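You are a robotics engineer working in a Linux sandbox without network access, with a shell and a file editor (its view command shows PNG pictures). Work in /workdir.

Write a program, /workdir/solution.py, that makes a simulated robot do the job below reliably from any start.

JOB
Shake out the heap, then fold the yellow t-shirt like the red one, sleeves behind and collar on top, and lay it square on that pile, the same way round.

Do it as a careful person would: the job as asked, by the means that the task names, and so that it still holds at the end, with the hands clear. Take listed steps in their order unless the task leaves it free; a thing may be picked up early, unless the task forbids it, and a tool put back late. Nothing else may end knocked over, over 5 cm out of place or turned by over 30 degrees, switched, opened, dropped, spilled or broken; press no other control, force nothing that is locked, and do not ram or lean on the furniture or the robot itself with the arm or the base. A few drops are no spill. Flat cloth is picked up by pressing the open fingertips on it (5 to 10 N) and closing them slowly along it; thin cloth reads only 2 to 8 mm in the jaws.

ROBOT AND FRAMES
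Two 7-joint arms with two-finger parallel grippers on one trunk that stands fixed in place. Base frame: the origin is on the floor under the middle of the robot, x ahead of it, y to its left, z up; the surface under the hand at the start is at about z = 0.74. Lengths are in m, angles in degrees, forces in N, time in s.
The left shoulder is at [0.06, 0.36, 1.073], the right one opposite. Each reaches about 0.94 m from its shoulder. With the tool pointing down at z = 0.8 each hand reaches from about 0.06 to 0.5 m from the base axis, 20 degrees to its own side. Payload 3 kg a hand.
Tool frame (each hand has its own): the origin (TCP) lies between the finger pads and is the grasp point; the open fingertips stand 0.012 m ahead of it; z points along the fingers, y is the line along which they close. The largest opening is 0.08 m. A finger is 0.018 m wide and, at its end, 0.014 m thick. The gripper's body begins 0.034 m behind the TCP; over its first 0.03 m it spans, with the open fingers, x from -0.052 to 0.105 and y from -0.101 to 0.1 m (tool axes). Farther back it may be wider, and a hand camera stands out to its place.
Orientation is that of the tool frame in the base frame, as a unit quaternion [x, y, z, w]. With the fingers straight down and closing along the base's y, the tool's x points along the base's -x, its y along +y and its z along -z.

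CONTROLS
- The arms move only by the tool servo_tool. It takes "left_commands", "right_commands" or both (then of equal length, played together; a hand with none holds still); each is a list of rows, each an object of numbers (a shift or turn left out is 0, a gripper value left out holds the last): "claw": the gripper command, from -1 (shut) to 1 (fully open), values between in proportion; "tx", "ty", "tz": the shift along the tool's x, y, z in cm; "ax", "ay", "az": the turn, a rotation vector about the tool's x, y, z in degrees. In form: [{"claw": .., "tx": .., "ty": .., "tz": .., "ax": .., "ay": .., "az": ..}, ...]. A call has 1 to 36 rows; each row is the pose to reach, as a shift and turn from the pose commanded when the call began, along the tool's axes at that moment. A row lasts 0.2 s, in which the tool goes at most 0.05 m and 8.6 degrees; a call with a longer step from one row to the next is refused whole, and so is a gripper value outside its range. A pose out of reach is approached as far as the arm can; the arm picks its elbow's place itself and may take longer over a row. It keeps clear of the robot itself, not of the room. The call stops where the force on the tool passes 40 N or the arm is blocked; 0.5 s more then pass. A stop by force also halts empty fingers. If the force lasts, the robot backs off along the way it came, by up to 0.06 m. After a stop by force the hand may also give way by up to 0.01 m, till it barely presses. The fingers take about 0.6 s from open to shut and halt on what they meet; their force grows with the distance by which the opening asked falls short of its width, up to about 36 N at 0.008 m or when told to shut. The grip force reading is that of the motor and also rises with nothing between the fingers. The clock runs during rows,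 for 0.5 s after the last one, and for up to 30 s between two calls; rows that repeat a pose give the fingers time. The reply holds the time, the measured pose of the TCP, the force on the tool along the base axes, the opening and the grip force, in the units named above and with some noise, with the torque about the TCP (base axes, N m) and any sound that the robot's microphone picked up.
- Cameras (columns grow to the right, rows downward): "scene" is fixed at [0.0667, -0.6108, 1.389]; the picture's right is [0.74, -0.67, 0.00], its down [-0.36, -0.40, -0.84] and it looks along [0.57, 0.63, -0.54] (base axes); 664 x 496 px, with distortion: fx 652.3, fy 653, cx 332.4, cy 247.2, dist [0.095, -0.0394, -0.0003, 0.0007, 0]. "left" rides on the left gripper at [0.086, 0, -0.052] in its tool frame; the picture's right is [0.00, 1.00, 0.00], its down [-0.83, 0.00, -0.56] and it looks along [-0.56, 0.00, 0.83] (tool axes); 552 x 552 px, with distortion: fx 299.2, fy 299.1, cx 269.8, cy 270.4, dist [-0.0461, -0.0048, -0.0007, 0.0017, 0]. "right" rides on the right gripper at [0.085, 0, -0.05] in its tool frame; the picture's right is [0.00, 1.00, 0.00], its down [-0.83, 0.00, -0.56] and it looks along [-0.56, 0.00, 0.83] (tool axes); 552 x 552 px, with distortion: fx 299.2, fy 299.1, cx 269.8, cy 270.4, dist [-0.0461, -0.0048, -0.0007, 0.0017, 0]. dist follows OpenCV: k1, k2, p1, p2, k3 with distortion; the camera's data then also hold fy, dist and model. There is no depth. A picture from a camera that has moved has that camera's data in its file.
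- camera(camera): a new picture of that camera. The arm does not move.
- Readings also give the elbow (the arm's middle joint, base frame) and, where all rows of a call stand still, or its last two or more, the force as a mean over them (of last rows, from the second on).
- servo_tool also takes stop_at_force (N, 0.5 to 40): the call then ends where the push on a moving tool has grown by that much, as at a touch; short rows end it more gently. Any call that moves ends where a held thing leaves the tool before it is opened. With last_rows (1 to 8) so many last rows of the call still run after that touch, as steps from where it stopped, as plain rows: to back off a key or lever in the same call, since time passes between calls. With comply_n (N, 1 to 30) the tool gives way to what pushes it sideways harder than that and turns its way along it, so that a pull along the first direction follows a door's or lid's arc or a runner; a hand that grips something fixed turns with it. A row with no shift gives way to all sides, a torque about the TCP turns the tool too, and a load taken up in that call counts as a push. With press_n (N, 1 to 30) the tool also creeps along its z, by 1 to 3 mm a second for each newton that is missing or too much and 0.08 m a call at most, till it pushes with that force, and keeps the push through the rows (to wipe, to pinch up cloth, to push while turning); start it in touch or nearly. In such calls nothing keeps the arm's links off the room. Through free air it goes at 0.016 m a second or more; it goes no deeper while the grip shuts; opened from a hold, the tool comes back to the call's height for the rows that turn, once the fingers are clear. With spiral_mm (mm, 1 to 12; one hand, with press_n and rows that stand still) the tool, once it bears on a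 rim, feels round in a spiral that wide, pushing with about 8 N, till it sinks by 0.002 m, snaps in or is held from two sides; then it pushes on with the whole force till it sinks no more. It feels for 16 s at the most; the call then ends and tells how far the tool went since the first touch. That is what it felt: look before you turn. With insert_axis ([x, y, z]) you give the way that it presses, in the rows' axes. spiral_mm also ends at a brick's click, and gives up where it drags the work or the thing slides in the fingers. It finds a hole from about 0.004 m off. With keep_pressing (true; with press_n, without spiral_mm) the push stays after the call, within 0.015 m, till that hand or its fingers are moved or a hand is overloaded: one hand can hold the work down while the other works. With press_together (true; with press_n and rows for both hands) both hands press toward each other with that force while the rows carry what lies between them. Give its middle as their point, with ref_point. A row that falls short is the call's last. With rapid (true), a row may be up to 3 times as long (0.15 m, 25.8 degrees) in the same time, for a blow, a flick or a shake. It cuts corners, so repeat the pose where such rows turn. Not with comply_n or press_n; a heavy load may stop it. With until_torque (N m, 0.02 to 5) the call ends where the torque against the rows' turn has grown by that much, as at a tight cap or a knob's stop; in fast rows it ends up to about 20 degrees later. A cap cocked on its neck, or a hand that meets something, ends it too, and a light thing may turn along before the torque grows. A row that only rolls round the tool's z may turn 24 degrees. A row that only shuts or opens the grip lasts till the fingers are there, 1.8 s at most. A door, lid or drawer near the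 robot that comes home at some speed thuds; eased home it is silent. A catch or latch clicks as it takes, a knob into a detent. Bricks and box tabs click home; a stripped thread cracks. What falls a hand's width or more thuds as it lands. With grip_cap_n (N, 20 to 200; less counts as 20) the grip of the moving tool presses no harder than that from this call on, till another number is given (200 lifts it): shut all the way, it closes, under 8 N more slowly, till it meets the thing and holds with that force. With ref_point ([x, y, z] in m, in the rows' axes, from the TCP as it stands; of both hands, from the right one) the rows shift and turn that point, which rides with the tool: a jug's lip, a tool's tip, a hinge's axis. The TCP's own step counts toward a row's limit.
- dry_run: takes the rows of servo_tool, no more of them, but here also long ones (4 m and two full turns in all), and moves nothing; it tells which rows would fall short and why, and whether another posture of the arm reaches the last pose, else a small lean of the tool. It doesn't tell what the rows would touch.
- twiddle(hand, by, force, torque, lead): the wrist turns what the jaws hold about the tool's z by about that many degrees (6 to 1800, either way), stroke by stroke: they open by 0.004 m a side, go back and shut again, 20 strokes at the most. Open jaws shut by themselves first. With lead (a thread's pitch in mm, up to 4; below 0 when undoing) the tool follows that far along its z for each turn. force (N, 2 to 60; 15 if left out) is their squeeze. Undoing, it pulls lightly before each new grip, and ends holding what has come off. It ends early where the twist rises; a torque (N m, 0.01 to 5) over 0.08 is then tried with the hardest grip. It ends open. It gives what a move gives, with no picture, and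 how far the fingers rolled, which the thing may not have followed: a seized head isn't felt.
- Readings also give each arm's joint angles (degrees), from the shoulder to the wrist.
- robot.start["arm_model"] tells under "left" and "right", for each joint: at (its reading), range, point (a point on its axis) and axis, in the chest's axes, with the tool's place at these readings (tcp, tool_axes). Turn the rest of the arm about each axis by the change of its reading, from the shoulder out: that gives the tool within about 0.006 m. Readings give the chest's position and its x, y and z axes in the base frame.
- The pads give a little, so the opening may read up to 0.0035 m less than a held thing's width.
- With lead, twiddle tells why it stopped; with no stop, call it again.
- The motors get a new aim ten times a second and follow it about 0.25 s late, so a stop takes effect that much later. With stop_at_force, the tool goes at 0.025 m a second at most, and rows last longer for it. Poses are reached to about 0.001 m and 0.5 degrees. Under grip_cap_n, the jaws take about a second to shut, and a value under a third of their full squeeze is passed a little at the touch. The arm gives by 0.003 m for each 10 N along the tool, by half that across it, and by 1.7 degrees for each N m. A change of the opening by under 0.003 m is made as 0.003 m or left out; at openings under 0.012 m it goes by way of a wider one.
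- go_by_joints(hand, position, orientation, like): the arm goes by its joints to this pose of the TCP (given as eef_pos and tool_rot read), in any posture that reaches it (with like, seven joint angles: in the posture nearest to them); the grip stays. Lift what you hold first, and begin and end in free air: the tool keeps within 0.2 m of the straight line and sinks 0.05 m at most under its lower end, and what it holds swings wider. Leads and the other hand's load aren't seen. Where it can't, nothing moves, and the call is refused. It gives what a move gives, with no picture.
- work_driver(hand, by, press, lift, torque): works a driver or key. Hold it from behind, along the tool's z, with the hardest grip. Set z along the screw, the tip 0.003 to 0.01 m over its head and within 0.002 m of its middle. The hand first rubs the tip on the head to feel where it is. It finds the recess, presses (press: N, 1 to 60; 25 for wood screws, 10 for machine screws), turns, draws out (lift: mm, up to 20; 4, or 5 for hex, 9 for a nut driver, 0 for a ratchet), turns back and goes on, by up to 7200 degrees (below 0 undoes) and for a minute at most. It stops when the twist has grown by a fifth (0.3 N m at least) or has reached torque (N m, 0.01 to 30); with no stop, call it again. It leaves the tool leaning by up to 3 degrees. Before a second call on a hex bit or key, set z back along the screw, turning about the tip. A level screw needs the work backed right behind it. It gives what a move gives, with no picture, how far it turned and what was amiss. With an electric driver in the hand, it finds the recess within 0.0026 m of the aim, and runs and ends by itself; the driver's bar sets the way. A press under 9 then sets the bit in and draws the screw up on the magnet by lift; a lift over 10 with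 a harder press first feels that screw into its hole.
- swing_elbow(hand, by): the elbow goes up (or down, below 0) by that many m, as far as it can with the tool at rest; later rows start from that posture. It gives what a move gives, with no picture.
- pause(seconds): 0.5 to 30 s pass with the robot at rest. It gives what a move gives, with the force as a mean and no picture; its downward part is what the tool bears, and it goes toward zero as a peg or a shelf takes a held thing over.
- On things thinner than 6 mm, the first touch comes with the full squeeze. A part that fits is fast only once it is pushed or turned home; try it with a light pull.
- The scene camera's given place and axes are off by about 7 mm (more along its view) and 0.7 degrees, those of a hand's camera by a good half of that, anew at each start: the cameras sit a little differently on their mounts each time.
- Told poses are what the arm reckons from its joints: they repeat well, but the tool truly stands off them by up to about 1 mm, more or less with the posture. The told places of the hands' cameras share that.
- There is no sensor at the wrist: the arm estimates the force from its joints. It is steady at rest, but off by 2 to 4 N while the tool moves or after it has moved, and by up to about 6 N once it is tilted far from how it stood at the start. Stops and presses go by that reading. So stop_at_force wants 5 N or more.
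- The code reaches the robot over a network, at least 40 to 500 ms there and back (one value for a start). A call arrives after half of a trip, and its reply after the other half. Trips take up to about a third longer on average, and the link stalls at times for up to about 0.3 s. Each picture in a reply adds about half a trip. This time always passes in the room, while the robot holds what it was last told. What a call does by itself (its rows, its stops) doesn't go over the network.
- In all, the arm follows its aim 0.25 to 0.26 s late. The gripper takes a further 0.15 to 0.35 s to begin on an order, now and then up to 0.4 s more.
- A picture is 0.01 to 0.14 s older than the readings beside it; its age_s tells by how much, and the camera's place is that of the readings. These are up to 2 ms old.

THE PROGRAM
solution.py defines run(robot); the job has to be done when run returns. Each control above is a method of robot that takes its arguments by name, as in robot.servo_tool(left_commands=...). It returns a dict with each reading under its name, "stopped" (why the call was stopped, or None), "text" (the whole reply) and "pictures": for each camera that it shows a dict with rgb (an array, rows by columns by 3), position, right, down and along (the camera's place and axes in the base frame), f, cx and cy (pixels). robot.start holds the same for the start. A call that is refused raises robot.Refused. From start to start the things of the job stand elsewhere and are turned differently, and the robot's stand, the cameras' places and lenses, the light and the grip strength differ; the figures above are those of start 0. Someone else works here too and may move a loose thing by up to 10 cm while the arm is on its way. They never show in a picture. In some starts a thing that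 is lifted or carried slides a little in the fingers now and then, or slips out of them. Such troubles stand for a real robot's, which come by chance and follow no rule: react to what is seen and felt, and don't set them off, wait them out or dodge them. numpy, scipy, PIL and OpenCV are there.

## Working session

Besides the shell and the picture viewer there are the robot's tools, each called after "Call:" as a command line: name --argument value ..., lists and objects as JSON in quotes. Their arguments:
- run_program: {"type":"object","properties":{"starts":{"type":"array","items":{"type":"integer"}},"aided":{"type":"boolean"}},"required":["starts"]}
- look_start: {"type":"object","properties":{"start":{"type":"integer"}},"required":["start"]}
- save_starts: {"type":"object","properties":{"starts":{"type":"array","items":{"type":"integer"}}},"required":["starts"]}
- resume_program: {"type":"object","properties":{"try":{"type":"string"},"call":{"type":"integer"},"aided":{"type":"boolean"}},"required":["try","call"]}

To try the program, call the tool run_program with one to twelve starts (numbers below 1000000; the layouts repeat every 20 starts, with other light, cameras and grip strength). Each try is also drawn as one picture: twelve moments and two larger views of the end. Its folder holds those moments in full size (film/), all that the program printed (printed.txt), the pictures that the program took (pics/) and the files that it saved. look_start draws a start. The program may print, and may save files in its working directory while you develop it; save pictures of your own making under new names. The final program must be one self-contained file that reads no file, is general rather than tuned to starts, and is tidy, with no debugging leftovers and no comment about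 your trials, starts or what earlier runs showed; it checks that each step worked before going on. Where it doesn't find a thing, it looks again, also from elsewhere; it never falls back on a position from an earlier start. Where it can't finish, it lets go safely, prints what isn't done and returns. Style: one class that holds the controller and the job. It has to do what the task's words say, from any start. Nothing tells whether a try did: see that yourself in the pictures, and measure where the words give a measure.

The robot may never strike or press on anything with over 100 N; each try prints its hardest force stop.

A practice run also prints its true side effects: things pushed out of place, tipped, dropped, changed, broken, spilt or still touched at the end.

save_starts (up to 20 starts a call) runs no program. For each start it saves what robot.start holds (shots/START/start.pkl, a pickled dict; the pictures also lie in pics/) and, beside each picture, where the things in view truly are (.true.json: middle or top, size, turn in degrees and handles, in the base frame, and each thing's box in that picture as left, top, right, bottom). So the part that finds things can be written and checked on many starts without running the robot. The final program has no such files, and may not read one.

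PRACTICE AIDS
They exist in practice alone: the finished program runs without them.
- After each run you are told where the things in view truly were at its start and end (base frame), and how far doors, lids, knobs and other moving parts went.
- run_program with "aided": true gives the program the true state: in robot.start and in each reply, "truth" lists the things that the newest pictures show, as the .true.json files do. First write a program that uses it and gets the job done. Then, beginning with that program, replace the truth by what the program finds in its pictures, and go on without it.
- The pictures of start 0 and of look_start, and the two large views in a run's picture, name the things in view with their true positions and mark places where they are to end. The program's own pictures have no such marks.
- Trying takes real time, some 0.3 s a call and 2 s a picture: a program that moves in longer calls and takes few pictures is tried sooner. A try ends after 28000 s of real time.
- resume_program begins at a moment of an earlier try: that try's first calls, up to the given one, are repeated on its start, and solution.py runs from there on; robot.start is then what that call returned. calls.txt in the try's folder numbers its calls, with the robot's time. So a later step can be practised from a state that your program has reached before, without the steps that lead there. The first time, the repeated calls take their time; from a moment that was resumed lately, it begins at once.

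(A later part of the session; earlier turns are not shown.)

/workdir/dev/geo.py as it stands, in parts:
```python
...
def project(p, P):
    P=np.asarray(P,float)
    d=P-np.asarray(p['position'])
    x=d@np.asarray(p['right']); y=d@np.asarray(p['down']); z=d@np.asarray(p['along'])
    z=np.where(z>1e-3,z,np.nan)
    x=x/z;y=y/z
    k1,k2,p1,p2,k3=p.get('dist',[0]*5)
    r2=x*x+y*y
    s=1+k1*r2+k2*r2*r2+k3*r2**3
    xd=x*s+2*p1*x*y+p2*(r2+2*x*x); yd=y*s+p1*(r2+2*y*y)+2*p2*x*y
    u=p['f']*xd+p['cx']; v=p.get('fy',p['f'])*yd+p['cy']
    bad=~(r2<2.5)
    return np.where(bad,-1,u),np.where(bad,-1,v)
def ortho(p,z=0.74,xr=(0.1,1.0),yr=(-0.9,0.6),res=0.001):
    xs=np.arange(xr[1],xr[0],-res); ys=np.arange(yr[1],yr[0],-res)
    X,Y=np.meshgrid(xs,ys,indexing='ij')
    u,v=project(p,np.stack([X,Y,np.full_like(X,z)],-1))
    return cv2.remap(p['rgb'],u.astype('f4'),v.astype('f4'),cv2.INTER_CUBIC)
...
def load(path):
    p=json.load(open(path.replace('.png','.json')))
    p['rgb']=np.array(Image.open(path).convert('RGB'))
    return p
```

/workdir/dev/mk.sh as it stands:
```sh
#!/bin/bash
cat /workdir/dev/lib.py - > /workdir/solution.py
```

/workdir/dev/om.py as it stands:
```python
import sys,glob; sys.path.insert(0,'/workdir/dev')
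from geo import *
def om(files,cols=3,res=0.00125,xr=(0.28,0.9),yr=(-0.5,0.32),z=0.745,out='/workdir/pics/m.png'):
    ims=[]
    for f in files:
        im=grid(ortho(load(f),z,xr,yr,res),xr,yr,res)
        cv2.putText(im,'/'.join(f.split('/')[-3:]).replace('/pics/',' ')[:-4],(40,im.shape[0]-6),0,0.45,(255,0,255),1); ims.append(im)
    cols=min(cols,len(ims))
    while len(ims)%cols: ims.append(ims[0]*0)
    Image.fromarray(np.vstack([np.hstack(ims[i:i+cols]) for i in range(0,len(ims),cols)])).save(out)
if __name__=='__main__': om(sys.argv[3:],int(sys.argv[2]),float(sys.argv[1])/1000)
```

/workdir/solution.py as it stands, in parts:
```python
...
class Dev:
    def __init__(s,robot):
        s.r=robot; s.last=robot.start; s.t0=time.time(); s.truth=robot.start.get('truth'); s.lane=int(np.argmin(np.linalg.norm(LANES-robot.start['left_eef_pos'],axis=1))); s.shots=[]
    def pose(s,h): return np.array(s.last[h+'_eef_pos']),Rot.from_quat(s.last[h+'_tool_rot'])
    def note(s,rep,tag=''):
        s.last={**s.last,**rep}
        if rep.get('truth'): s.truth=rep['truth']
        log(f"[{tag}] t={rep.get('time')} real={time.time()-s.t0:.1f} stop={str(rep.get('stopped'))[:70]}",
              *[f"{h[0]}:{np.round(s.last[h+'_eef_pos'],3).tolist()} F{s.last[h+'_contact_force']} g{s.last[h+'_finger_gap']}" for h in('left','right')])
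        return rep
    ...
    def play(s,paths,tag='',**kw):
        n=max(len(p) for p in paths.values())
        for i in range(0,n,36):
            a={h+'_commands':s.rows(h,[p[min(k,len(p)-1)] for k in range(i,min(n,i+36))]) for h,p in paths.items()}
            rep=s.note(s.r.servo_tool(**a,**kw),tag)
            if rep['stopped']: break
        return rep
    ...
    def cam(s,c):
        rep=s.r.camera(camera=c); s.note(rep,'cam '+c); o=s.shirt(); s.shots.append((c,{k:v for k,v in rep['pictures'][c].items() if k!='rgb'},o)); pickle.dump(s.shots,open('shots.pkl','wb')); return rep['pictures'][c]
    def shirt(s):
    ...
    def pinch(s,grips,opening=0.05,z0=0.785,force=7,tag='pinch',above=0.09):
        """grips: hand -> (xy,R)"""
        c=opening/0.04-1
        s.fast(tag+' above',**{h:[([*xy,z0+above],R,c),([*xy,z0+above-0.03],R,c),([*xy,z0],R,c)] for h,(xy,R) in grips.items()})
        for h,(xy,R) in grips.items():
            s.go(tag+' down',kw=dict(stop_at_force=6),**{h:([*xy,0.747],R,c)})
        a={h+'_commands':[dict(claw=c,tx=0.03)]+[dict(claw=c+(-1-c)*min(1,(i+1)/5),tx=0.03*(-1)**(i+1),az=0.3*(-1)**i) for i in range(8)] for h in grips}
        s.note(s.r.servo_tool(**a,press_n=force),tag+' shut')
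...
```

```bash
cd /workdir
cat > dev/core.py <<'EOF'
import cv2
import numpy as np
from scipy.spatial.transform import Rotation

HANDS = ("left", "right")
SIDE = {"left": 1.0, "right": -1.0}
TABLE_Z = 0.74
CELL = 0.002                    # m per cell of the top-down map
MAP_X, MAP_Y = (0.16, 1.04), (-0.86, 0.50)
OPEN, SHUT = 1.0, -1.0


def unit(v):
    return np.asarray(v, float) / max(np.linalg.norm(v), 1e-9)


def across(v):
    """The plane vector v turned a quarter turn to the left."""
    return np.array([-v[1], v[0]])


def heading(v):
    return float(np.degrees(np.arctan2(v[1], v[0])))


def direction(degrees):
    return np.array([np.cos(np.radians(degrees)), np.sin(np.radians(degrees))])


def wrap(degrees, about=0.0, period=360.0):
    return (degrees - about + period / 2) % period - period / 2 + about


class Trouble(Exception):
    """A step did not go as planned."""


class ShirtFolder:
    def __init__(self, robot):
        self.robot = robot
        self.state = dict(robot.start)
        self.shoulder = {h: np.array(robot.start["chest position"]) + robot.start["arm_model"][h]["point"][0]
                         for h in HANDS}
        self.yaw = {h: 0.0 for h in HANDS}
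        self.lean = {h: np.zeros(2) for h in HANDS}
        xs = np.arange(*MAP_X, CELL)
        ys = np.arange(*MAP_Y, CELL)
        self.grid = np.stack(np.meshgrid(xs, ys, indexing="ij"), -1)

    # ------------------------------------------------------------------ motion

    @staticmethod
    def attitude(yaw, lean):
        """Fingers down, turned by yaw about the vertical, their tips then leant along the plane vector lean (degrees)."""
        return (Rotation.from_rotvec([lean[1], -lean[0], 0.0], degrees=True)
                * Rotation.from_euler("z", yaw, degrees=True) * Rotation.from_quat([0, 1, 0, 0]))

    def place(self, hand):
        return np.array(self.state[hand + "_eef_pos"])

    def gap(self, hand):
        return self.state[hand + "_finger_gap"]

    @staticmethod
    def claw(opening):
        return opening / 0.04 - 1.0

    def stretch_of(self, hand, point, lean=(0.0, 0.0)):
        """Distance from the shoulder to the wrist's centre for a tool pose."""
        axis = self.attitude(0.0, lean).apply([0, 0, 1])
        arm = np.asarray(point) - 0.207 * axis - self.shoulder[hand]
        along = arm @ axis
        return float(np.hypot(along, np.linalg.norm(arm - along * axis) - 0.088))

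    def reaches(self, hand, point, lean=(0.0, 0.0)):
        return self.stretch_of(hand, point, lean) < 0.705

    def lean_to_reach(self, hand, point, most=40.0):
        """The least outward lean of the tool with which the hand gets to the point."""
        out = unit(np.asarray(point[:2]) - self.shoulder[hand][:2])
        for angle in np.arange(0.0, most, 2.0):
            if self.reaches(hand, point, angle * out):
                return angle * out
        return most * out

    def move(self, step=0.11, settle=1, **ways):
        """Lead the hands together through waypoints (dicts with any of at, yaw, lean and claw)."""
        options = {key: ways.pop(key) for key in list(ways) if key not in HANDS}
        ways = {h: w if isinstance(w, list) else [w] for h, w in ways.items()}
        turn = min(22.0, 160.0 * step) if step <= 0.05 else 22.0
        now = {h: np.r_[self.place(h), self.yaw[h], self.lean[h]] for h in ways}
        paths = {h: [] for h in ways}
        for k in range(max(map(len, ways.values()))):
            goal, claw = {}, {}
            for h, way in ways.items():
                point = way[min(k, len(way) - 1)]
                goal[h] = np.r_[point.get("at", now[h][:3]), point.get("yaw", now[h][3]), point.get("lean", now[h][4:])]
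                claw[h] = point.get("claw")
            count = max(1, *(int(np.ceil(max(np.linalg.norm(goal[h][:3] - now[h][:3]) / step,
                                             np.linalg.norm(goal[h][3:] - now[h][3:]) / turn))) for h in ways))
            for h in ways:
                paths[h] += [(now[h] + (goal[h] - now[h]) * i / count, claw[h]) for i in range(1, count + 1)]
            now = goal
        if step > 0.05:
            options["rapid"] = True
        for h in ways:
            paths[h] += [(now[h], None)] * settle
        total = len(next(iter(paths.values())))
        for first in range(0, total, 36):
            if not self.play({h: path[first:first + 36] for h, path in paths.items()}, **options):
                return False
        return True

    def play(self, paths, **options):
        """One servo call through poses given in the base frame; tells whether it ran to its end."""
        commands = {}
        for h, path in paths.items():
            back = Rotation.from_quat(self.state[h + "_tool_rot"]).inv()
            rows = []
            for pose, claw in path:
                shift = back.apply(pose[:3] - self.place(h)) * 100.0
                turn = (back * self.attitude(pose[3], pose[4:])).as_rotvec(degrees=True)
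                row = dict(zip(("tx", "ty", "tz", "ax", "ay", "az"), map(float, [*shift, *turn])))
                if claw is not None:
                    row["claw"] = float(claw)
                rows.append(row)
            commands[h + "_commands"] = rows
        reply = self.robot.servo_tool(**commands, **options)
        self.state.update(reply)
        for h, path in paths.items():
            self.read_attitude(h, path)
        return not reply["stopped"] and "out of reach" not in reply["text"]

    def read_attitude(self, hand, path):
        """Yaw and lean from the measured orientation, the yaw counted on from the nearest pose of the path."""
        measured = Rotation.from_quat(self.state[hand + "_tool_rot"])
        axis = measured.apply([0, 0, 1])
        self.lean[hand] = unit(axis[:2]) * np.degrees(np.arccos(np.clip(-axis[2], -1, 1)))
        yaw = heading((self.attitude(0.0, self.lean[hand]) * Rotation.from_quat([0, 1, 0, 0])).inv()
                      .apply(measured.apply([-1, 0, 0])))
        nearest = min((pose for pose, _ in path[::-1]),
                      key=lambda pose: np.linalg.norm(pose[:3] - self.place(hand)) + abs(wrap(pose[3] - yaw)) / 500)
        self.yaw[hand] = wrap(yaw, nearest[3])

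    def go(self, **ways):
        if not self.move(**ways):
            raise Trouble("a move was cut short")

    def rest_pose(self, hand):
        return dict(at=[0.40, 0.42 if hand == "left" else -0.50, 1.10], yaw=-SIDE[hand] * 45.0, lean=(0, 0), claw=OPEN)

    # -------------------------------------------------------------- perception

    def picture(self, camera):
        return self.robot.camera(camera=camera)["pictures"][camera]

    @staticmethod
    def project(picture, points):
        offset = points - np.asarray(picture["position"])
        depth = np.maximum(offset @ np.asarray(picture["along"]), 1e-3)
        x = offset @ np.asarray(picture["right"]) / depth
        y = offset @ np.asarray(picture["down"]) / depth
        k1, k2, p1, p2, k3 = picture.get("dist", np.zeros(5))
        r2 = np.minimum(x * x + y * y, 3.0)
        radial = 1 + r2 * (k1 + r2 * (k2 + r2 * k3))
        u = picture["f"] * (x * radial + 2 * p1 * x * y + p2 * (r2 + 2 * x * x)) + picture["cx"]
        v = picture.get("fy", picture["f"]) * (y * radial + p1 * (r2 + 2 * y * y) + 2 * p2 * x * y) + picture["cy"]
        return u.astype(np.float32), v.astype(np.float32)

    def top_view(self, picture, height=0.005, grid=None):
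        """The picture laid onto the level plane that far over the table; black where it shows nothing."""
        grid = self.grid if grid is None else grid
        points = np.concatenate([grid, np.full(grid.shape[:2] + (1,), TABLE_Z + height)], -1)
        return cv2.remap(picture["rgb"], *self.project(picture, points), cv2.INTER_LINEAR).astype(np.float32)

    @staticmethod
    def colours(view):
        """Masks of the green mat and of yellow and red cloth."""
        r, g, b = np.moveaxis(cv2.GaussianBlur(view, (0, 0), 0.6) + 1.0, -1, 0)
        lit = r + g + b > 60
        return dict(green=lit & (g > 1.1 * r) & (g > 0.9 * b),
                    yellow=lit & (r > 0.97 * g) & (g > 0.58 * r) & (b < 0.62 * g),
                    red=lit & (g < 0.55 * r) & (b > 0.6 * g) & (b < 0.7 * r))

    @staticmethod
    def largest(mask, opening=3):
        """The largest connected piece of a mask, without holes."""
        mask = cv2.morphologyEx(mask.astype(np.uint8), cv2.MORPH_OPEN, np.ones((opening, opening), np.uint8))
        outlines, _ = cv2.findContours(mask, cv2.RETR_EXTERNAL, cv2.CHAIN_APPROX_NONE)
        piece = np.zeros_like(mask)
        if outlines:
            cv2.drawContours(piece, [max(outlines, key=cv2.contourArea)], -1, 1, -1)
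        return piece.astype(bool)

    def outline(self, mask):
        """Points along the rim of a mask, in the base frame."""
        outlines, _ = cv2.findContours(mask.astype(np.uint8), cv2.RETR_EXTERNAL, cv2.CHAIN_APPROX_NONE)
        cells = max(outlines, key=len)[:, 0]
        return self.grid[cells[:, 1], cells[:, 0]]

    def overview(self, middle=(0.56, -0.10)):
        """A picture from high over the table, the other hand out of the way."""
        self.go(left=dict(at=[middle[0] - 0.01, middle[1], 1.24], yaw=0.0, lean=(-22, 0), claw=OPEN),
                right=self.rest_pose("right"))
        return self.picture("left")

    def survey(self):
        """Find the free part of the table."""
        view = self.top_view(self.overview((0.52, -0.08)), 0.0)
        masks = self.colours(view)
        mat = self.largest(masks["green"], 5)
        x, y = self.grid[..., 0], self.grid[..., 1]
        middle = np.median(self.grid[mat], axis=0)
        columns = np.abs(y[0] - middle[1] - 0.05) < 0.12
        rows = np.abs(x[:, 0] - middle[0] + 0.05) < 0.12
        self.near = float(np.median(np.where(mat, x, np.inf).min(0)[columns]))
        self.far = float(np.median(np.where(mat, x, -np.inf).max(0)[columns]))
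        self.left = float(np.median(np.where(mat, y, -np.inf).max(1)[rows]))
        red = self.largest(self.colours(self.top_view(self.picture("right"), 0.04))["red"], 5)
        self.right = float(y[red].max()) + 0.02
        self.middle = (self.left + self.right) / 2
        self.on_table = (x > self.near + 0.002) & (x < self.far - 0.01) & (y < self.left - 0.002)

    def see_shirt(self):
        """The top view of the table and the shirt's mask in it."""
        view = self.top_view(self.overview((self.near + 0.24, max(self.middle, -0.12))))
        mask = self.largest(self.colours(view)["yellow"] & self.on_table & (self.grid[..., 1] > self.right - 0.1))
        if mask.sum() * CELL ** 2 < 0.01:
            raise Trouble("the yellow shirt is not in sight")
        return view, mask

    # ---------------------------------------------------------------- gripping

    def pinch(self, grips, opening=0.04, top=0.02):
        """Press the open fingertips on the cloth and shut them. grips: hand -> (point, yaw)."""
        claw = self.claw(opening)
        lean = {h: self.lean_to_reach(h, [*point, TABLE_Z + 0.014], 24.0) for h, (point, _) in grips.items()}
        ways = {h: [dict(at=[*point, TABLE_Z + 0.15], yaw=yaw, lean=lean[h], claw=claw),
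                    dict(at=[*point, TABLE_Z + 0.08]), dict(at=[*point, TABLE_Z + 0.012 + top])]
                for h, (point, yaw) in grips.items()}
        self.go(**ways)
        rows = [dict(claw=claw)] * 7
        rows += [dict(claw=claw + (SHUT - claw) * min(1.0, (i + 1) / 5), tx=0.03 * (-1) ** i, az=0.3 * (-1) ** i)
                 for i in range(8)]
        self.state.update(self.robot.servo_tool(**{h + "_commands": rows for h in grips}, press_n=8))
        return all(self.gap(h) > 0.001 for h in grips)

    def let_go(self, hands, opening=0.04, rise=0.10):
        claw = self.claw(opening)
        self.move(step=0.05, settle=0, **{h: [dict(at=self.place(h) + [0, 0, z], claw=claw)
                                              for z in (0.001, 0.002, 0.003, 0.004, 0.02, rise)] for h in hands})

    # ---------------------------------------------------------------- spreading

    def pair_way(self, x, z, span, lean=0.0):
        """Waypoints of both hands holding a line across the table."""
        way = {}
        for h in HANDS:
            at = [x, self.middle + SIDE[h] * span / 2, z]
            need = self.lean_to_reach(h, at)
            way[h] = dict(at=at, yaw=-SIDE[h] * 90.0, lean=need if need.any() else (lean, 0.0))
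        return way

    def pair_move(self, stations, span, **options):
        ways = [self.pair_way(x, z, span) for x, z in stations]
        return self.move(**{h: [way[h] for way in ways] for h in HANDS}, **options)

    def spread(self, a, b, outward, known_span=None):
        """Take the cloth at two points, pull it taut, shake it and lay it down dragging."""
        a, b = (a, b) if a[1] > b[1] else (b, a)
        turn = heading(a - b) - 90.0
        if not self.pinch({"left": (a, turn - 90.0), "right": (b, turn + 90.0)}):
            self.let_go(HANDS)
            return None
        span = float(np.linalg.norm(a - b))
        x, z = self.near + 0.2, TABLE_Z + 0.43
        way = self.pair_way(x, z, span - 0.005)
        self.go(step=0.08, settle=0, **{h: [dict(at=self.place(h) + [0, 0, 0.1]), way[h]] for h in HANDS})
        self.pair_move([(x, z)], 0.54, step=0.01, settle=0, stop_at_force=5)
        span = float(self.place("left")[1] - self.place("right")[1]) - 0.008
        self.pair_move([(x, z + 0.08), (x, z - 0.03), (x, z + 0.08), (x, z - 0.03), (x, z + 0.02)], span, step=0.14, settle=0)
        if outward:
            end = min(self.near + 0.42, 0.75)
            stations = [(self.near - 0.06, z - 0.02), (self.near - 0.06, z - 0.10), (end - 0.10, TABLE_Z + 0.07)]
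        else:
            end = self.near + 0.05
            stations = [(self.near + 0.43, z), (self.near + 0.42, z - 0.06), (end + 0.07, TABLE_Z + 0.07)]
        self.pair_move(stations + [(end, TABLE_Z + 0.03)], span, step=0.07)
        held = [self.place(h)[:2] for h in HANDS]
        self.let_go(HANDS)
        return held

    def corners(self, mask, scale=0.025):
        """Convex corners of the outline as (point, inward direction, sharpness from 0 to 1)."""
        rim = self.outline(mask)
        step = int(scale / CELL)
        before, after = np.roll(rim, step, 0) - rim, np.roll(rim, -step, 0) - rim
        inward = (before / np.linalg.norm(before, axis=1)[:, None] + after / np.linalg.norm(after, axis=1)[:, None]) / 2
        sharp = np.linalg.norm(inward, axis=1)
        cells = np.round((rim + 0.008 * inward / (sharp[:, None] + 1e-9) - self.grid[0, 0]) / CELL).astype(int)
        sharp = sharp * mask[cells[:, 0], cells[:, 1]]
        found = []
        for i in np.argsort(-sharp):
            if sharp[i] > 0.25 and all(np.linalg.norm(rim[i] - other[0]) > 0.03 for other in found):
                found.append((rim[i], unit(inward[i]), float(sharp[i])))
        return found
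EOF
cat > dev/wrap.py <<'EOF'

import time, pickle, traceback
LOG = open('log.txt', 'w')
def log(*a): print(*a, file=LOG, flush=True)
class Proxy:
    def __init__(s, r):
        s.r = r; s.start = r.start; s.Refused = r.Refused; s.t0 = time.time(); s.truth = r.start.get('truth'); s.n = 0; s.shots = []
    def shirt(s):
        for o in (s.truth or []):
            if 'yellow' in o['name']: return o
    def __getattr__(s, name):
        def f(**k):
            import inspect
            who = [fr.function for fr in inspect.stack(0)[1:7] if fr.function not in ('play', 'move', 'go', 'picture', 'pair_move', 'run', '<module>')][:2]
            rep = getattr(s.r, name)(**k); s.n += 1
            if rep.get('truth'): s.truth = rep['truth']
            if name == 'camera':
                c = k['camera']; o = s.shirt()
                s.shots.append(dict(n=s.n, cam=c, who=who, pic={a: b for a, b in rep['pictures'][c].items() if a != 'rgb'}, truth=s.truth))
                pickle.dump(s.shots, open('shots.pkl', 'wb'))
                log(s.n, 'CAM', c, who, *([o['lies_open'], 'top', o['top_z'], o['own_corners'], o['neck']] if o else []))
            elif 'time' in rep:
                odd = [l[:150] for l in rep['text'].split('\n') if any(w in l for w in ('reach', 'sound', 'short', 'left the', 'thud'))]
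                log(s.n, '/'.join(who), f"t={rep['time']} r={time.time()-s.t0:.0f}", *[f"{h[0].upper()}{np.round(rep[h+'_eef_pos'],3).tolist()} F{rep[h+'_contact_force']} g{rep[h+'_finger_gap']*1000:.1f}".replace(', ', ',') for h in HANDS if name != 'servo_tool' or h + '_commands' in k], (rep['stopped'] or '')[:90], *odd)
            return rep
        return f
EOF
cat > dev/b.sh <<'EOF'
#!/bin/bash
cat /workdir/dev/core.py /workdir/dev/wrap.py - > /workdir/solution.py
EOF
chmod +x dev/b.sh
cat > dev/mock.py <<'EOF'
"""Kinematic stand-in: checks row limits and reach, shows a fixed top-view texture."""
import sys,pickle,numpy as np,cv2,os
sys.path.insert(0,'/workdir/dev')
import geo
from scipy.spatial.transform import Rotation as R
class Refused(Exception): pass
class Mock:
    Refused=Refused
    def __init__(s,start=0,texture=None):
        s.start=pickle.load(open(f'/workdir/shots/{start}/start.pkl','rb')); s.t=0
        s.p={h:np.array(s.start[h+'_eef_pos']) for h in('left','right')}; s.R={h:R.from_quat(s.start[h+'_tool_rot']) for h in s.p}; s.g={h:0.08 for h in s.p}
        s.tex=geo.ortho(geo.load(texture or '/workdir/runs/005_start3/pics/041_left.png'),0.745,(0.0,1.2),(-1.0,0.6),0.001)
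        s.worst=0; s.close=9
    def rep(s,stopped=None,text=''):
        d=dict(stopped=stopped,text=text,time=round(s.t,1),pictures={})
        for h in s.p: d.update({h+'_eef_pos':s.p[h].tolist(),h+'_tool_rot':s.R[h].as_quat().tolist(),h+'_finger_gap':s.g[h],h+'_contact_force':[0,0,0]})
        return d
    def servo_tool(s,**k):
        hs=[h for h in s.p if h+'_commands' in k]; p0={h:s.p[h].copy() for h in hs}; R0={h:s.R[h] for h in hs}
        n=len(k[hs[0]+'_commands']); assert 1<=n<=36 and all(len(k[h+'_commands'])==n for h in hs)
        f=3 if k.get('rapid') else 1; assert not(k.get('rapid') and 'press_n' in k)
        for i in range(n):
            for h in hs:
                r=k[h+'_commands'][i]
                p=p0[h]+R0[h].apply([r.get(a,0)/100 for a in('tx','ty','tz')]); Q=R0[h]*R.from_rotvec([r.get(a,0) for a in('ax','ay','az')],degrees=True)
                if np.linalg.norm(p-s.p[h])>0.0501*f or np.degrees((s.R[h].inv()*Q).magnitude())>8.6*f: raise Refused(f'long row {i} {p-s.p[h]} {np.degrees((s.R[h].inv()*Q).magnitude())}')
                ax=Q.apply([0,0,1]); arm=p-0.207*ax-[0.06,0.36 if h=='left' else -0.36,1.073]; al=arm@ax
                st=np.hypot(al,np.linalg.norm(arm-al*ax)-0.088); s.worst=max(s.worst,st)
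                if st>0.718: print('OUT OF REACH',h,p.round(3),round(st,3)); return s.rep(None,'out of reach')
                s.p[h]=p; s.R[h]=Q
                if 'claw' in r: assert -1<=r['claw']<=1; s.g[h]=max(0.003,(r['claw']+1)*0.04)
            s.t+=0.2; s.close=min(s.close,np.linalg.norm(s.p['left']-s.p['right']))
            if 'stop_at_force' in k and len(hs)==2 and np.linalg.norm(s.p['left']-s.p['right'])>0.4: return s.rep('force')
        if 'press_n' in k:
            for h in hs: s.p[h][2]=0.756
        s.t+=0.7
        return s.rep()
    def pause(s,seconds): s.t+=seconds; return s.rep()
    def camera(s,camera):
        h=camera; Q=s.R[h]
        pic=dict(position=s.p[h]+Q.apply([0.086,0,-0.052]),right=Q.apply([0,1,0]),down=Q.apply([-0.8257,0,-0.5642]),along=Q.apply([-0.5642,0,0.8257]),f=299.2,fy=299.2,cx=270,cy=270,dist=np.zeros(5))
        u,v=np.meshgrid(np.arange(552.),np.arange(552.))
        d=pic['along']+((u-270)/299.2)[...,None]*pic['right']+((v-270)/299.2)[...,None]*pic['down']
        P=pic['position']+d*((0.745-pic['position'][2])/np.minimum(d[...,2],-1e-3))[...,None]
        pic['rgb']=cv2.remap(s.tex,((0.6-P[...,1])*1000).astype('f4'),((1.2-P[...,0])*1000).astype('f4'),cv2.INTER_LINEAR)
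        return dict(stopped=None,text='',pictures={h:pic})
if __name__=='__main__':
    os.makedirs('/tmp/mock',exist_ok=True); os.chdir('/tmp/mock')
    ns={}; exec(compile(open('/workdir/solution.py').read(),'solution.py','exec'),ns)
    m=Mock(int(sys.argv[1]) if len(sys.argv)>1 else 3,sys.argv[2] if len(sys.argv)>2 else None); ns['run'](m); print('time',m.t,'worst stretch',m.worst,'closest',m.close)
EOF
dev/b.sh <<'EOF'
def run(robot):
    px=Proxy(robot); f=ShirtFolder(px); f.survey(); log('table',f.near,f.far,f.left,f.right)
    held=None; hist=[]
    try:
      for it in range(4):
        view,mask=f.see_shirt(); cs=f.corners(mask); o=px.shirt(); area=mask.sum()*CELL**2
        hist.append((round(area,3),o and o['lies_open']))
        if o and o['lies_open']>0.92: break
        pair=None; outward=it%2==1
        if o:
            H=np.array(o['own_corners'])[:2,:2]
            c=[min(cs,key=lambda q:np.linalg.norm(q[0]-h)) for h in H]
            if np.linalg.norm(H[0]-H[1])>0.27 and all(np.linalg.norm(q[0]-h)<0.025 for q,h in zip(c,H)): pair=c; hist.append('hem')
        if pair is None and held is None:
            pair=max(((p,q) for p in cs for q in cs),key=lambda w:np.linalg.norm(w[0][0]-w[1][0])+0.05*(w[0][2]+w[1][2]))
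        elif pair is None:
            x=held[0][0]
            c=max(cs,key=lambda q:abs(q[0][0]-x)+0.06*q[2])
            ends=[min(cs,key=lambda q:np.linalg.norm(q[0]-h)) for h in held]
            pair=(c,max(ends,key=lambda q:np.linalg.norm(q[0]-c[0])))
        a,b=[p+0.018*u for p,u,s in pair]; log('pair',a.round(3),b.round(3))
        held=f.spread(a,b,outward)
      else:
        view,mask=f.see_shirt(); hist.append((round(mask.sum()*CELL**2,3),px.shirt() and px.shirt()['lies_open']))
    except Trouble as e: print('trouble',e)
    print(hist)
EOF
python3 dev/mock.py 3; cat /tmp/mock/log.txt | head -20
```

```text
OUT OF REACH left [ 0.502 -0.104  1.24 ] 0.721
trouble a move was cut short
[]
time 1.5 worst stretch 0.7209664799444649 closest 0.4357505198568965
1 overview/survey t=1.5 r=0 L[0.51,-0.08,1.24] F[0,0,0] g80.0 R[0.4,-0.5,1.1] F[0,0,0] g80.0 
2 CAM left ['overview', 'survey']
3 CAM right ['survey']
table 0.27200000000000013 0.8440000000000006 0.258000000000001 -0.46599999999999964
4 overview/see_shirt t=1.5 r=0 L[0.51,-0.08,1.24] F[0,0,0] g80.0 R[0.4,-0.5,1.1] F[0,0,0] g80.0  out of reach
```

```bash
cd /workdir && python3 - <<'EOF'
s=open('dev/core.py').read()
s=s.replace('''        self.go(left=dict(at=[middle[0] - 0.01, middle[1], 1.24], yaw=0.0, lean=(-22, 0), claw=OPEN),
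                right=self.rest_pose("right"))
        return self.picture("left")''','''        self.go(right=dict(at=[middle[0] - 0.01, middle[1], 1.23], yaw=0.0, lean=(-22, 0), claw=OPEN),
                left=self.rest_pose("left"))
        return self.picture("right")''')
s=s.replace('''        view = self.top_view(self.overview((0.52, -0.08)), 0.0)
        masks = self.colours(view)''','''        picture = self.overview((0.52, -0.14))
        masks = self.colours(self.top_view(picture, 0.0))''')
s=s.replace('self.top_view(self.picture("right"), 0.04)','self.top_view(picture, 0.04)')
s=s.replace("(self.near + 0.24, max(self.middle, -0.12))","(min(self.near + 0.24, 0.57), min(self.middle, -0.10))")
open('dev/core.py','w').write(s)
t=open('solution.py').read(); open('dev/exp.py','w').write(t[t.index('def run(robot)'):])
EOF
dev/b.sh < dev/exp.py; python3 dev/mock.py 3; cat /tmp/mock/log.txt | head -20
```

```text
[(np.float64(0.087), None), (np.float64(0.087), None), (np.float64(0.087), None), (np.float64(0.087), None), (np.float64(0.087), None)]
time 74.20000000000041 worst stretch 0.6671004762573944 closest 0.37858545435283764
1 overview/survey t=1.7 r=0 L[0.4,0.42,1.1] F[0,0,0] g80.0 R[0.51,-0.14,1.23] F[0,0,0] g80.0 
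2 CAM right ['overview', 'survey']
table 0.27200000000000013 0.8440000000000006 0.258000000000001 -0.4379999999999996
3 overview/see_shirt t=2.8 r=0 L[0.4,0.42,1.1] F[0,0,0] g80.0 R[0.502,-0.1,1.23] F[0,0,0] g80.0 
4 CAM right ['overview', 'see_shirt']
pair [0.347 0.104] [ 0.351 -0.332]
5 pinch/spread t=5.1 r=0 L[0.347,0.104,0.772] F[0,0,0] g40.0 R[0.351,-0.332,0.772] F[0,0,0] g40.0 
6 pinch/spread t=8.8 r=0 L[0.347,0.104,0.756] F[0,0,0] g3.0 R[0.351,-0.331,0.756] F[0,0,0] g3.0 
7 spread t=10.9 r=0 L[0.472,0.125,1.17] F[0,0,0] g3.0 R[0.472,-0.305,1.17] F[0,0,0] g3.0 
8 spread t=11.1 r=0 L[0.472,0.135,1.17] F[0,0,0] g3.0 R[0.472,-0.315,1.17] F[0,0,0] g3.0 force
9 spread t=12.8 r=0 L[0.472,0.131,1.19] F[0,0,0] g3.0 R[0.472,-0.311,1.19] F[0,0,0] g3.0 
10 spread t=16.5 r=0 L[0.322,0.131,0.77] F[0,0,0] g3.0 R[0.322,-0.311,0.77] F[0,0,0] g3.0 
11 let_go/spread t=18.6 r=0 L[0.322,0.131,0.87] F[0,0,0] g40.0 R[0.322,-0.311,0.87] F[0,0,0] g40.0 
12 overview/see_shirt t=20.5 r=0 L[0.4,0.42,1.1] F[0,0,0] g80.0 R[0.502,-0.1,1.23] F[0,0,0] g80.0 
13 CAM right ['overview', 'see_shirt']
pair [ 0.574 -0.001] [ 0.351 -0.332]
14 pinch/spread t=22.8 r=0 L[0.574,-0.001,0.772] F[0,0,0] g40.0 R[0.351,-0.332,0.772] F[0,0,0] g40.0 
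15 pinch/spread t=26.5 r=0 L[0.574,-0.001,0.756] F[0,0,0] g3.0 R[0.351,-0.331,0.756] F[0,0,0] g3.0 
16 spread t=28.6 r=0 L[0.472,0.107,1.17] F[0,0,0] g3.0 R[0.472,-0.287,1.17] F[0,0,0] g3.0 
17 spread t=28.8 r=0 L[0.472,0.116,1.17] F[0,0,0] g3.0 R[0.472,-0.296,1.17] F[0,0,0] g3.0 force
```

Call:
run_program --starts '[0,1,2,3,4,5,6,7,8,10,17,19]' --aided true

```text
start 0: the program ran to its end; ended at 48 s after 22 calls; force stops 0; side effects: none; picture: runs/007_start0/film.png
truly, at the start (base frame, m): yellow t-shirt middle [0.53, -0.13, 0.772], its own corners (two of the hem, then the upper outer ends) [[0.451, -0.135, 0.741], [0.523, -0.126, 0.741], [0.58, -0.229, 0.741], [0.475, -0.054, 0.741]], the middle of its top edge [0.614, -0.152, 0.745], 20% lying open; folded red t-shirt middle [0.483, -0.464, 0.771], turned -95.0 degrees; folded blue t-shirt middle [0.493, -0.466, 0.75], turned -98.0 degrees; green washing tub middle [0.77, -0.53, 0.782], turned -93.0 degrees
truly, at the end (base frame, m): yellow t-shirt middle [0.536, -0.047, 0.744], its own corners (two of the hem, then the upper outer ends) [[0.759, 0.121, 0.742], [0.766, -0.197, 0.747], [0.405, -0.21, 0.743], [0.405, 0.128, 0.741]], the middle of its top edge [0.339, -0.053, 0.742], 93% lying open; light switch rocker middle [0.883, 0.1, 1.193], turned to 7.0 degrees (shut -7.0, open 7.0)
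truly, parts that move: light switch rocker turns from -7 (shut) to 7 (open) degrees: 7 at the start, 7 to 7 on the way, 7 at the end
[(np.float64(0.029), 0.2), (np.float64(0.099), 0.68), 'hem', (np.float64(0.138), 0.93)]

start 1: the program ran to its end; ended at 82 s after 36 calls; force stops 0; side effects: none; picture: runs/007_start1/film.png
truly, at the start (base frame, m): yellow t-shirt middle [0.53, -0.081, 0.772], its own corners (two of the hem, then the upper outer ends) [[0.451, -0.086, 0.741], [0.523, -0.076, 0.741], [0.579, -0.179, 0.741], [0.475, -0.004, 0.741]], the middle of its top edge [0.614, -0.103, 0.745], 20% lying open; folded red t-shirt middle [0.472, -0.523, 0.771], turned -76.0 degrees; folded blue t-shirt middle [0.482, -0.511, 0.75], turned -79.0 degrees; green washing tub middle [0.761, -0.486, 0.782], turned -90.0 degrees
truly, at the end (base frame, m): yellow t-shirt middle [0.644, -0.05, 0.748], its own corners (two of the hem, then the upper outer ends) [[0.729, 0.139, 0.764], [0.514, 0.089, 0.744], [0.522, -0.221, 0.749], [0.585, -0.025, 0.753]], the middle of its top edge [0.67, -0.215, 0.751], 64% lying open
[(np.float64(0.03), 0.2), (np.float64(0.1), 0.66), 'hem', (np.float64(0.099), 0.66), 'hem', (np.float64(0.137), 0.91), (np.float64(0.098), 0.64)]

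start 2: the program ran to its end; ended at 32 s after 12 calls; force stops 0; side effects: none; picture: runs/007_start2/film.png
truly, at the start (base frame, m): yellow t-shirt middle [0.48, -0.081, 0.772], its own corners (two of the hem, then the upper outer ends) [[0.401, -0.085, 0.741], [0.473, -0.076, 0.741], [0.529, -0.179, 0.741], [0.425, -0.004, 0.741]], the middle of its top edge [0.564, -0.102, 0.745], 20% lying open; folded red t-shirt middle [0.439, -0.422, 0.771], turned -76.0 degrees; folded blue t-shirt middle [0.449, -0.409, 0.75], turned -78.0 degrees; green washing tub middle [0.728, -0.49, 0.782], turned -89.0 degrees
truly, at the end (base frame, m): yellow t-shirt middle [0.382, 0.021, 0.747], its own corners (two of the hem, then the upper outer ends) [[0.554, 0.189, 0.751], [0.567, -0.127, 0.742], [0.311, -0.213, 0.75], [0.319, 0.227, 0.743]], the middle of its top edge [0.413, 0.003, 0.746], 64% lying open; folded blue t-shirt middle [0.449, -0.409, 0.75], turned -78.0 degrees; folded red t-shirt middle [0.439, -0.422, 0.771], turned -76.0 degrees
trouble a move was cut short
[(np.float64(0.03), 0.2)]

start 3: the program ran to its end; ended at 28 s after 12 calls; force stops 0; side effects: none; picture: runs/007_start3/film.png
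truly, at the start (base frame, m): yellow t-shirt middle [0.48, -0.131, 0.772], its own corners (two of the hem, then the upper outer ends) [[0.401, -0.135, 0.741], [0.473, -0.126, 0.741], [0.53, -0.229, 0.741], [0.425, -0.054, 0.741]], the middle of its top edge [0.564, -0.152, 0.745], 20% lying open; folded red t-shirt middle [0.417, -0.557, 0.771], turned -100.0 degrees; folded blue t-shirt middle [0.426, -0.559, 0.75], turned -103.0 degrees; green washing tub middle [0.727, -0.562, 0.782], turned -89.0 degrees
truly, at the end (base frame, m): yellow t-shirt middle [0.382, -0.064, 0.746], its own corners (two of the hem, then the upper outer ends) [[0.583, 0.07, 0.747], [0.547, -0.25, 0.745], [0.324, -0.275, 0.75], [0.311, 0.16, 0.746]], the middle of its top edge [0.401, -0.063, 0.746], 66% lying open
trouble a move was cut short
[(np.float64(0.031), 0.2)]

start 4: the program ran to its end; ended at 97 s after 40 calls; force stops 0; side effects: none; picture: runs/007_start4/film.png
truly, at the start (base frame, m): yellow t-shirt middle [0.53, -0.18, 0.772], its own corners (two of the hem, then the upper outer ends) [[0.451, -0.185, 0.741], [0.523, -0.176, 0.741], [0.58, -0.279, 0.741], [0.475, -0.104, 0.741]], the middle of its top edge [0.614, -0.202, 0.745], 20% lying open; folded red t-shirt middle [0.475, -0.555, 0.771], turned -87.0 degrees; folded blue t-shirt middle [0.486, -0.55, 0.75], turned -90.0 degrees; green washing tub middle [0.777, -0.587, 0.782], turned -93.0 degrees
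truly, at the end (base frame, m): yellow t-shirt middle [0.528, -0.1, 0.744], its own corners (two of the hem, then the upper outer ends) [[0.739, -0.271, 0.747], [0.754, 0.013, 0.761], [0.427, 0.078, 0.758], [0.402, -0.283, 0.765]], the middle of its top edge [0.334, -0.084, 0.742], 92% lying open
[(np.float64(0.03), 0.2), (np.float64(0.073), 0.49), (np.float64(0.068), 0.45), (np.float64(0.123), 0.81), 'hem', (np.float64(0.14), 0.92)]

start 5: the program ran to its end; ended at 31 s after 12 calls; force stops 0; side effects: none; picture: runs/007_start5/film.png
truly, at the start (base frame, m): yellow t-shirt middle [0.474, -0.149, 0.772], its own corners (two of the hem, then the upper outer ends) [[0.553, -0.144, 0.741], [0.481, -0.154, 0.741], [0.425, -0.051, 0.741], [0.529, -0.226, 0.741]], the middle of its top edge [0.39, -0.127, 0.745], 20% lying open; folded red t-shirt middle [0.433, -0.584, 0.771], turned -68.0 degrees; folded blue t-shirt middle [0.441, -0.576, 0.75], turned -70.0 degrees
truly, at the end (base frame, m): yellow t-shirt middle [0.384, -0.09, 0.747], its own corners (two of the hem, then the upper outer ends) [[0.592, -0.232, 0.744], [0.564, 0.087, 0.746], [0.305, 0.136, 0.753], [0.3, -0.319, 0.749]], the middle of its top edge [0.383, -0.101, 0.742], 71% lying open
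trouble a move was cut short
[(np.float64(0.03), 0.2)]

start 6: the program ran to its end; ended at 32 s after 12 calls; force stops 0; side effects: none; picture: runs/007_start6/film.png
truly, at the start (base frame, m): yellow t-shirt middle [0.48, -0.131, 0.772], its own corners (two of the hem, then the upper outer ends) [[0.401, -0.135, 0.741], [0.473, -0.126, 0.741], [0.53, -0.229, 0.741], [0.425, -0.054, 0.741]], the middle of its top edge [0.564, -0.152, 0.745], 20% lying open; folded red t-shirt middle [0.422, -0.449, 0.771], turned -87.0 degrees; folded blue t-shirt middle [0.433, -0.444, 0.75], turned -90.0 degrees; green washing tub middle [0.722, -0.531, 0.782], turned -86.0 degrees
truly, at the end (base frame, m): yellow t-shirt middle [0.381, -0.053, 0.747], its own corners (two of the hem, then the upper outer ends) [[0.561, 0.119, 0.751], [0.578, -0.2, 0.742], [0.322, -0.285, 0.741], [0.305, 0.166, 0.749]], the middle of its top edge [0.383, -0.06, 0.746], 68% lying open; folded red t-shirt middle [0.422, -0.449, 0.771], turned -87.0 degrees; folded blue t-shirt middle [0.433, -0.444, 0.75], turned -90.0 degrees
trouble a move was cut short
[(np.float64(0.031), 0.2)]

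start 7: the program ran to its end; ended at 52 s after 22 calls; force stops 0; side effects: none; picture: runs/007_start7/film.png
truly, at the start (base frame, m): yellow t-shirt middle [0.524, -0.249, 0.772], its own corners (two of the hem, then the upper outer ends) [[0.603, -0.244, 0.741], [0.531, -0.254, 0.741], [0.475, -0.151, 0.741], [0.579, -0.326, 0.741]], the middle of its top edge [0.44, -0.227, 0.745], 20% lying open; folded red t-shirt middle [0.472, -0.563, 0.771], turned -98.0 degrees; folded blue t-shirt middle [0.482, -0.567, 0.75], turned -100.0 degrees
truly, at the end (base frame, m): yellow t-shirt middle [0.539, -0.142, 0.744], its own corners (two of the hem, then the upper outer ends) [[0.754, -0.308, 0.747], [0.769, 0.004, 0.749], [0.418, 0.066, 0.744], [0.408, -0.355, 0.748]], the middle of its top edge [0.335, -0.134, 0.742], 94% lying open
[(np.float64(0.03), 0.2), (np.float64(0.1), 0.66), 'hem', (np.float64(0.145), 0.94)]

start 8: the program ran to its end; ended at 30 s after 12 calls; force stops 0; side effects: none; picture: runs/007_start8/film.png
truly, at the start (base frame, m): yellow t-shirt middle [0.474, -0.199, 0.772], its own corners (two of the hem, then the upper outer ends) [[0.553, -0.194, 0.741], [0.481, -0.204, 0.741], [0.425, -0.101, 0.741], [0.529, -0.276, 0.741]], the middle of its top edge [0.39, -0.177, 0.745], 20% lying open; folded red t-shirt middle [0.414, -0.604, 0.771], turned -79.0 degrees; folded blue t-shirt middle [0.425, -0.592, 0.75], turned -82.0 degrees; green washing tub middle [0.722, -0.561, 0.782], turned -89.0 degrees
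truly, at the end (base frame, m): yellow t-shirt middle [0.384, -0.138, 0.747], its own corners (two of the hem, then the upper outer ends) [[0.571, -0.3, 0.743], [0.57, 0.014, 0.743], [0.311, 0.091, 0.754], [0.301, -0.34, 0.751]], the middle of its top edge [0.401, -0.136, 0.742], 67% lying open
trouble a move was cut short
[(np.float64(0.029), 0.2)]

start 10: the program ran to its end; ended at 30 s after 12 calls; force stops 0; side effects: none; picture: runs/007_start10/film.png
truly, at the start (base frame, m): yellow t-shirt middle [0.474, -0.099, 0.772], its own corners (two of the hem, then the upper outer ends) [[0.553, -0.094, 0.741], [0.481, -0.104, 0.741], [0.425, -0.001, 0.741], [0.529, -0.176, 0.741]], the middle of its top edge [0.39, -0.077, 0.745], 20% lying open; folded red t-shirt middle [0.432, -0.51, 0.771], turned -79.0 degrees; green washing tub middle [0.712, -0.481, 0.782], turned -89.0 degrees; folded blue t-shirt middle [0.443, -0.498, 0.75], turned -81.0 degrees
truly, at the end (base frame, m): yellow t-shirt middle [0.387, -0.046, 0.746], its own corners (two of the hem, then the upper outer ends) [[0.593, -0.181, 0.742], [0.56, 0.135, 0.745], [0.313, 0.179, 0.748], [0.311, -0.284, 0.746]], the middle of its top edge [0.394, -0.05, 0.742], 70% lying open; green washing tub middle [0.712, -0.481, 0.782], turned -89.0 degrees
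trouble a move was cut short
[(np.float64(0.03), 0.2)]

start 17: the program ran to its end; ended at 93 s after 40 calls; force stops 0; side effects: none; picture: runs/007_start17/film.png
truly, at the start (base frame, m): yellow t-shirt middle [0.58, -0.131, 0.772], its own corners (two of the hem, then the upper outer ends) [[0.501, -0.136, 0.741], [0.573, -0.126, 0.741], [0.629, -0.229, 0.741], [0.525, -0.054, 0.741]], the middle of its top edge [0.664, -0.153, 0.745], 20% lying open; folded red t-shirt middle [0.517, -0.471, 0.771], turned -91.0 degrees; folded blue t-shirt middle [0.527, -0.469, 0.75], turned -93.0 degrees
truly, at the end (base frame, m): yellow t-shirt middle [0.682, -0.089, 0.745], its own corners (two of the hem, then the upper outer ends) [[0.769, 0.172, 0.752], [0.514, 0.041, 0.753], [0.557, -0.274, 0.751], [0.579, -0.055, 0.742]], the middle of its top edge [0.734, -0.269, 0.742], 63% lying open
[(np.float64(0.03), 0.2), (np.float64(0.097), 0.66), 'hem', (np.float64(0.137), 0.92), 'hem', (np.float64(0.127), 0.85), (np.float64(0.092), 0.63)]

start 19: the program ran to its end; ended at 54 s after 22 calls; force stops 0; side effects: none; picture: runs/007_start19/film.png
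truly, at the start (base frame, m): yellow t-shirt middle [0.524, -0.199, 0.772], its own corners (two of the hem, then the upper outer ends) [[0.603, -0.194, 0.741], [0.531, -0.204, 0.741], [0.475, -0.101, 0.741], [0.579, -0.276, 0.741]], the middle of its top edge [0.44, -0.177, 0.745], 20% lying open; light switch rocker middle [0.883, 0.05, 1.193], turned to 7.0 degrees (shut -7.0, open 7.0); folded red t-shirt middle [0.482, -0.622, 0.771], turned -74.0 degrees; folded blue t-shirt middle [0.491, -0.61, 0.75], turned -77.0 degrees
truly, at the end (base frame, m): yellow t-shirt middle [0.541, -0.142, 0.745], its own corners (two of the hem, then the upper outer ends) [[0.761, -0.3, 0.742], [0.757, 0.022, 0.746], [0.411, 0.055, 0.746], [0.428, -0.349, 0.749]], the middle of its top edge [0.337, -0.143, 0.742], 94% lying open
truly, parts that move: light switch rocker turns from -7 (shut) to 7 (open) degrees: 7 at the start, 7 to 7 on the way, 7 at the end
[(np.float64(0.029), 0.2), (np.float64(0.102), 0.69), 'hem', (np.float64(0.14), 0.94)]
```

```bash
cd /workdir; cut -c1-200 runs/007_start0/log.txt | head -16; python3 dev/om.py 2.2 5 $(for i in 0 1 2 3 4 5; do (ls runs/007_start$i/pics/*right.png | tail -n +3; for k in 1 2 3 4 5; do echo runs/007_start$i/pics/000_left.png; done) | head -5; done); cp pics/m.png pics/m2.png;  python3 dev/om.py 2.2 5 $(for i in 6 7 8 10 17 19; do (ls runs/007_start$i/pics/*right.png | tail -n +3; for k in 1 2 3 4 5; do echo runs/007_start$i/pics/000_left.png; done) | head -5; done)
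```

```text
1 overview/survey t=1.6 r=2 L[0.399,0.42,1.1] F[-1.9,1.1,0.2] g80.0 R[0.509,-0.14,1.23] F[-0.7,-1.0,-0.6] g80.0 
2 CAM right ['overview', 'survey'] 0.2 top 0.851 [[0.451, -0.135, 0.741], [0.523, -0.126, 0.741], [0.58, -0.229, 0.741], [0.475, -0.054, 0.741]] [0.614, -0.152, 0.745]
table 0.3220000000000002 0.8880000000000007 0.256000000000001 -0.34599999999999953
3 overview/see_shirt t=2.9 r=5 L[0.401,0.42,1.1] F[-0.8,-0.5,0.4] g80.0 R[0.552,-0.101,1.231] F[-1.0,-0.3,-1.5] g80.0 
4 CAM right ['overview', 'see_shirt'] 0.2 top 0.851 [[0.451, -0.135, 0.741], [0.523, -0.126, 0.741], [0.58, -0.229, 0.741], [0.475, -0.054, 0.741]] [0.614, -0.152, 0.745]
pair [ 0.585 -0.226] [ 0.475 -0.049]
5 pinch/spread t=5.4 r=17 L[0.473,-0.051,0.774] F[0.8,2.7,0.5] g40.1 R[0.584,-0.227,0.772] F[0.1,-2.1,-1.7] g40.1 
6 pinch/spread t=9.7 r=97 L[0.474,-0.052,0.757] F[-3.2,0.6,7.0] g4.0 R[0.587,-0.225,0.755] F[1.4,0.1,8.9] g4.6 
7 spread t=11.8 r=136 L[0.521,0.056,1.167] F[-1.6,1.3,0.8] g3.2 R[0.521,-0.145,1.165] F[-0.1,-0.9,-2.2] g4.6 
8 spread t=17.8 r=206 L[0.523,0.182,1.17] F[-0.7,1.4,2.0] g2.3 R[0.521,-0.272,1.169] F[-0.2,-0.7,-1.2] g4.6 stopped in row 14 (left hand): the force on the tool changed by as much as was asked; the 
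9 spread t=20.2 r=238 L[0.522,0.178,1.189] F[-0.8,0.2,0.2] g2.3 R[0.522,-0.268,1.189] F[-0.5,0.3,-1.4] g4.6 
10 spread t=24.6 r=303 L[0.372,0.178,0.771] F[-0.4,1.5,0.8] g2.3 R[0.371,-0.267,0.772] F[1.3,0.8,-0.8] g4.6 
11 let_go/spread t=26.6 r=324 L[0.372,0.179,0.871] F[-0.8,0.7,0.9] g40.3 R[0.371,-0.268,0.871] F[0.9,-0.1,-2.0] g39.5 
12 overview/see_shirt t=28.5 r=328 L[0.4,0.42,1.1] F[0.8,0.4,1.0] g80.0 R[0.552,-0.101,1.231] F[-1.1,-1.3,-0.9] g79.4 
13 CAM right ['overview', 'see_shirt'] 0.68 top 0.778 [[0.672, 0.089, 0.751], [0.645, -0.228, 0.747], [0.356, -0.263, 0.755], [0.393, 0.181, 0.741]] [0.488, -0.052, 0.754]
pair [0.659 0.078] [ 0.635 -0.21 ]
```

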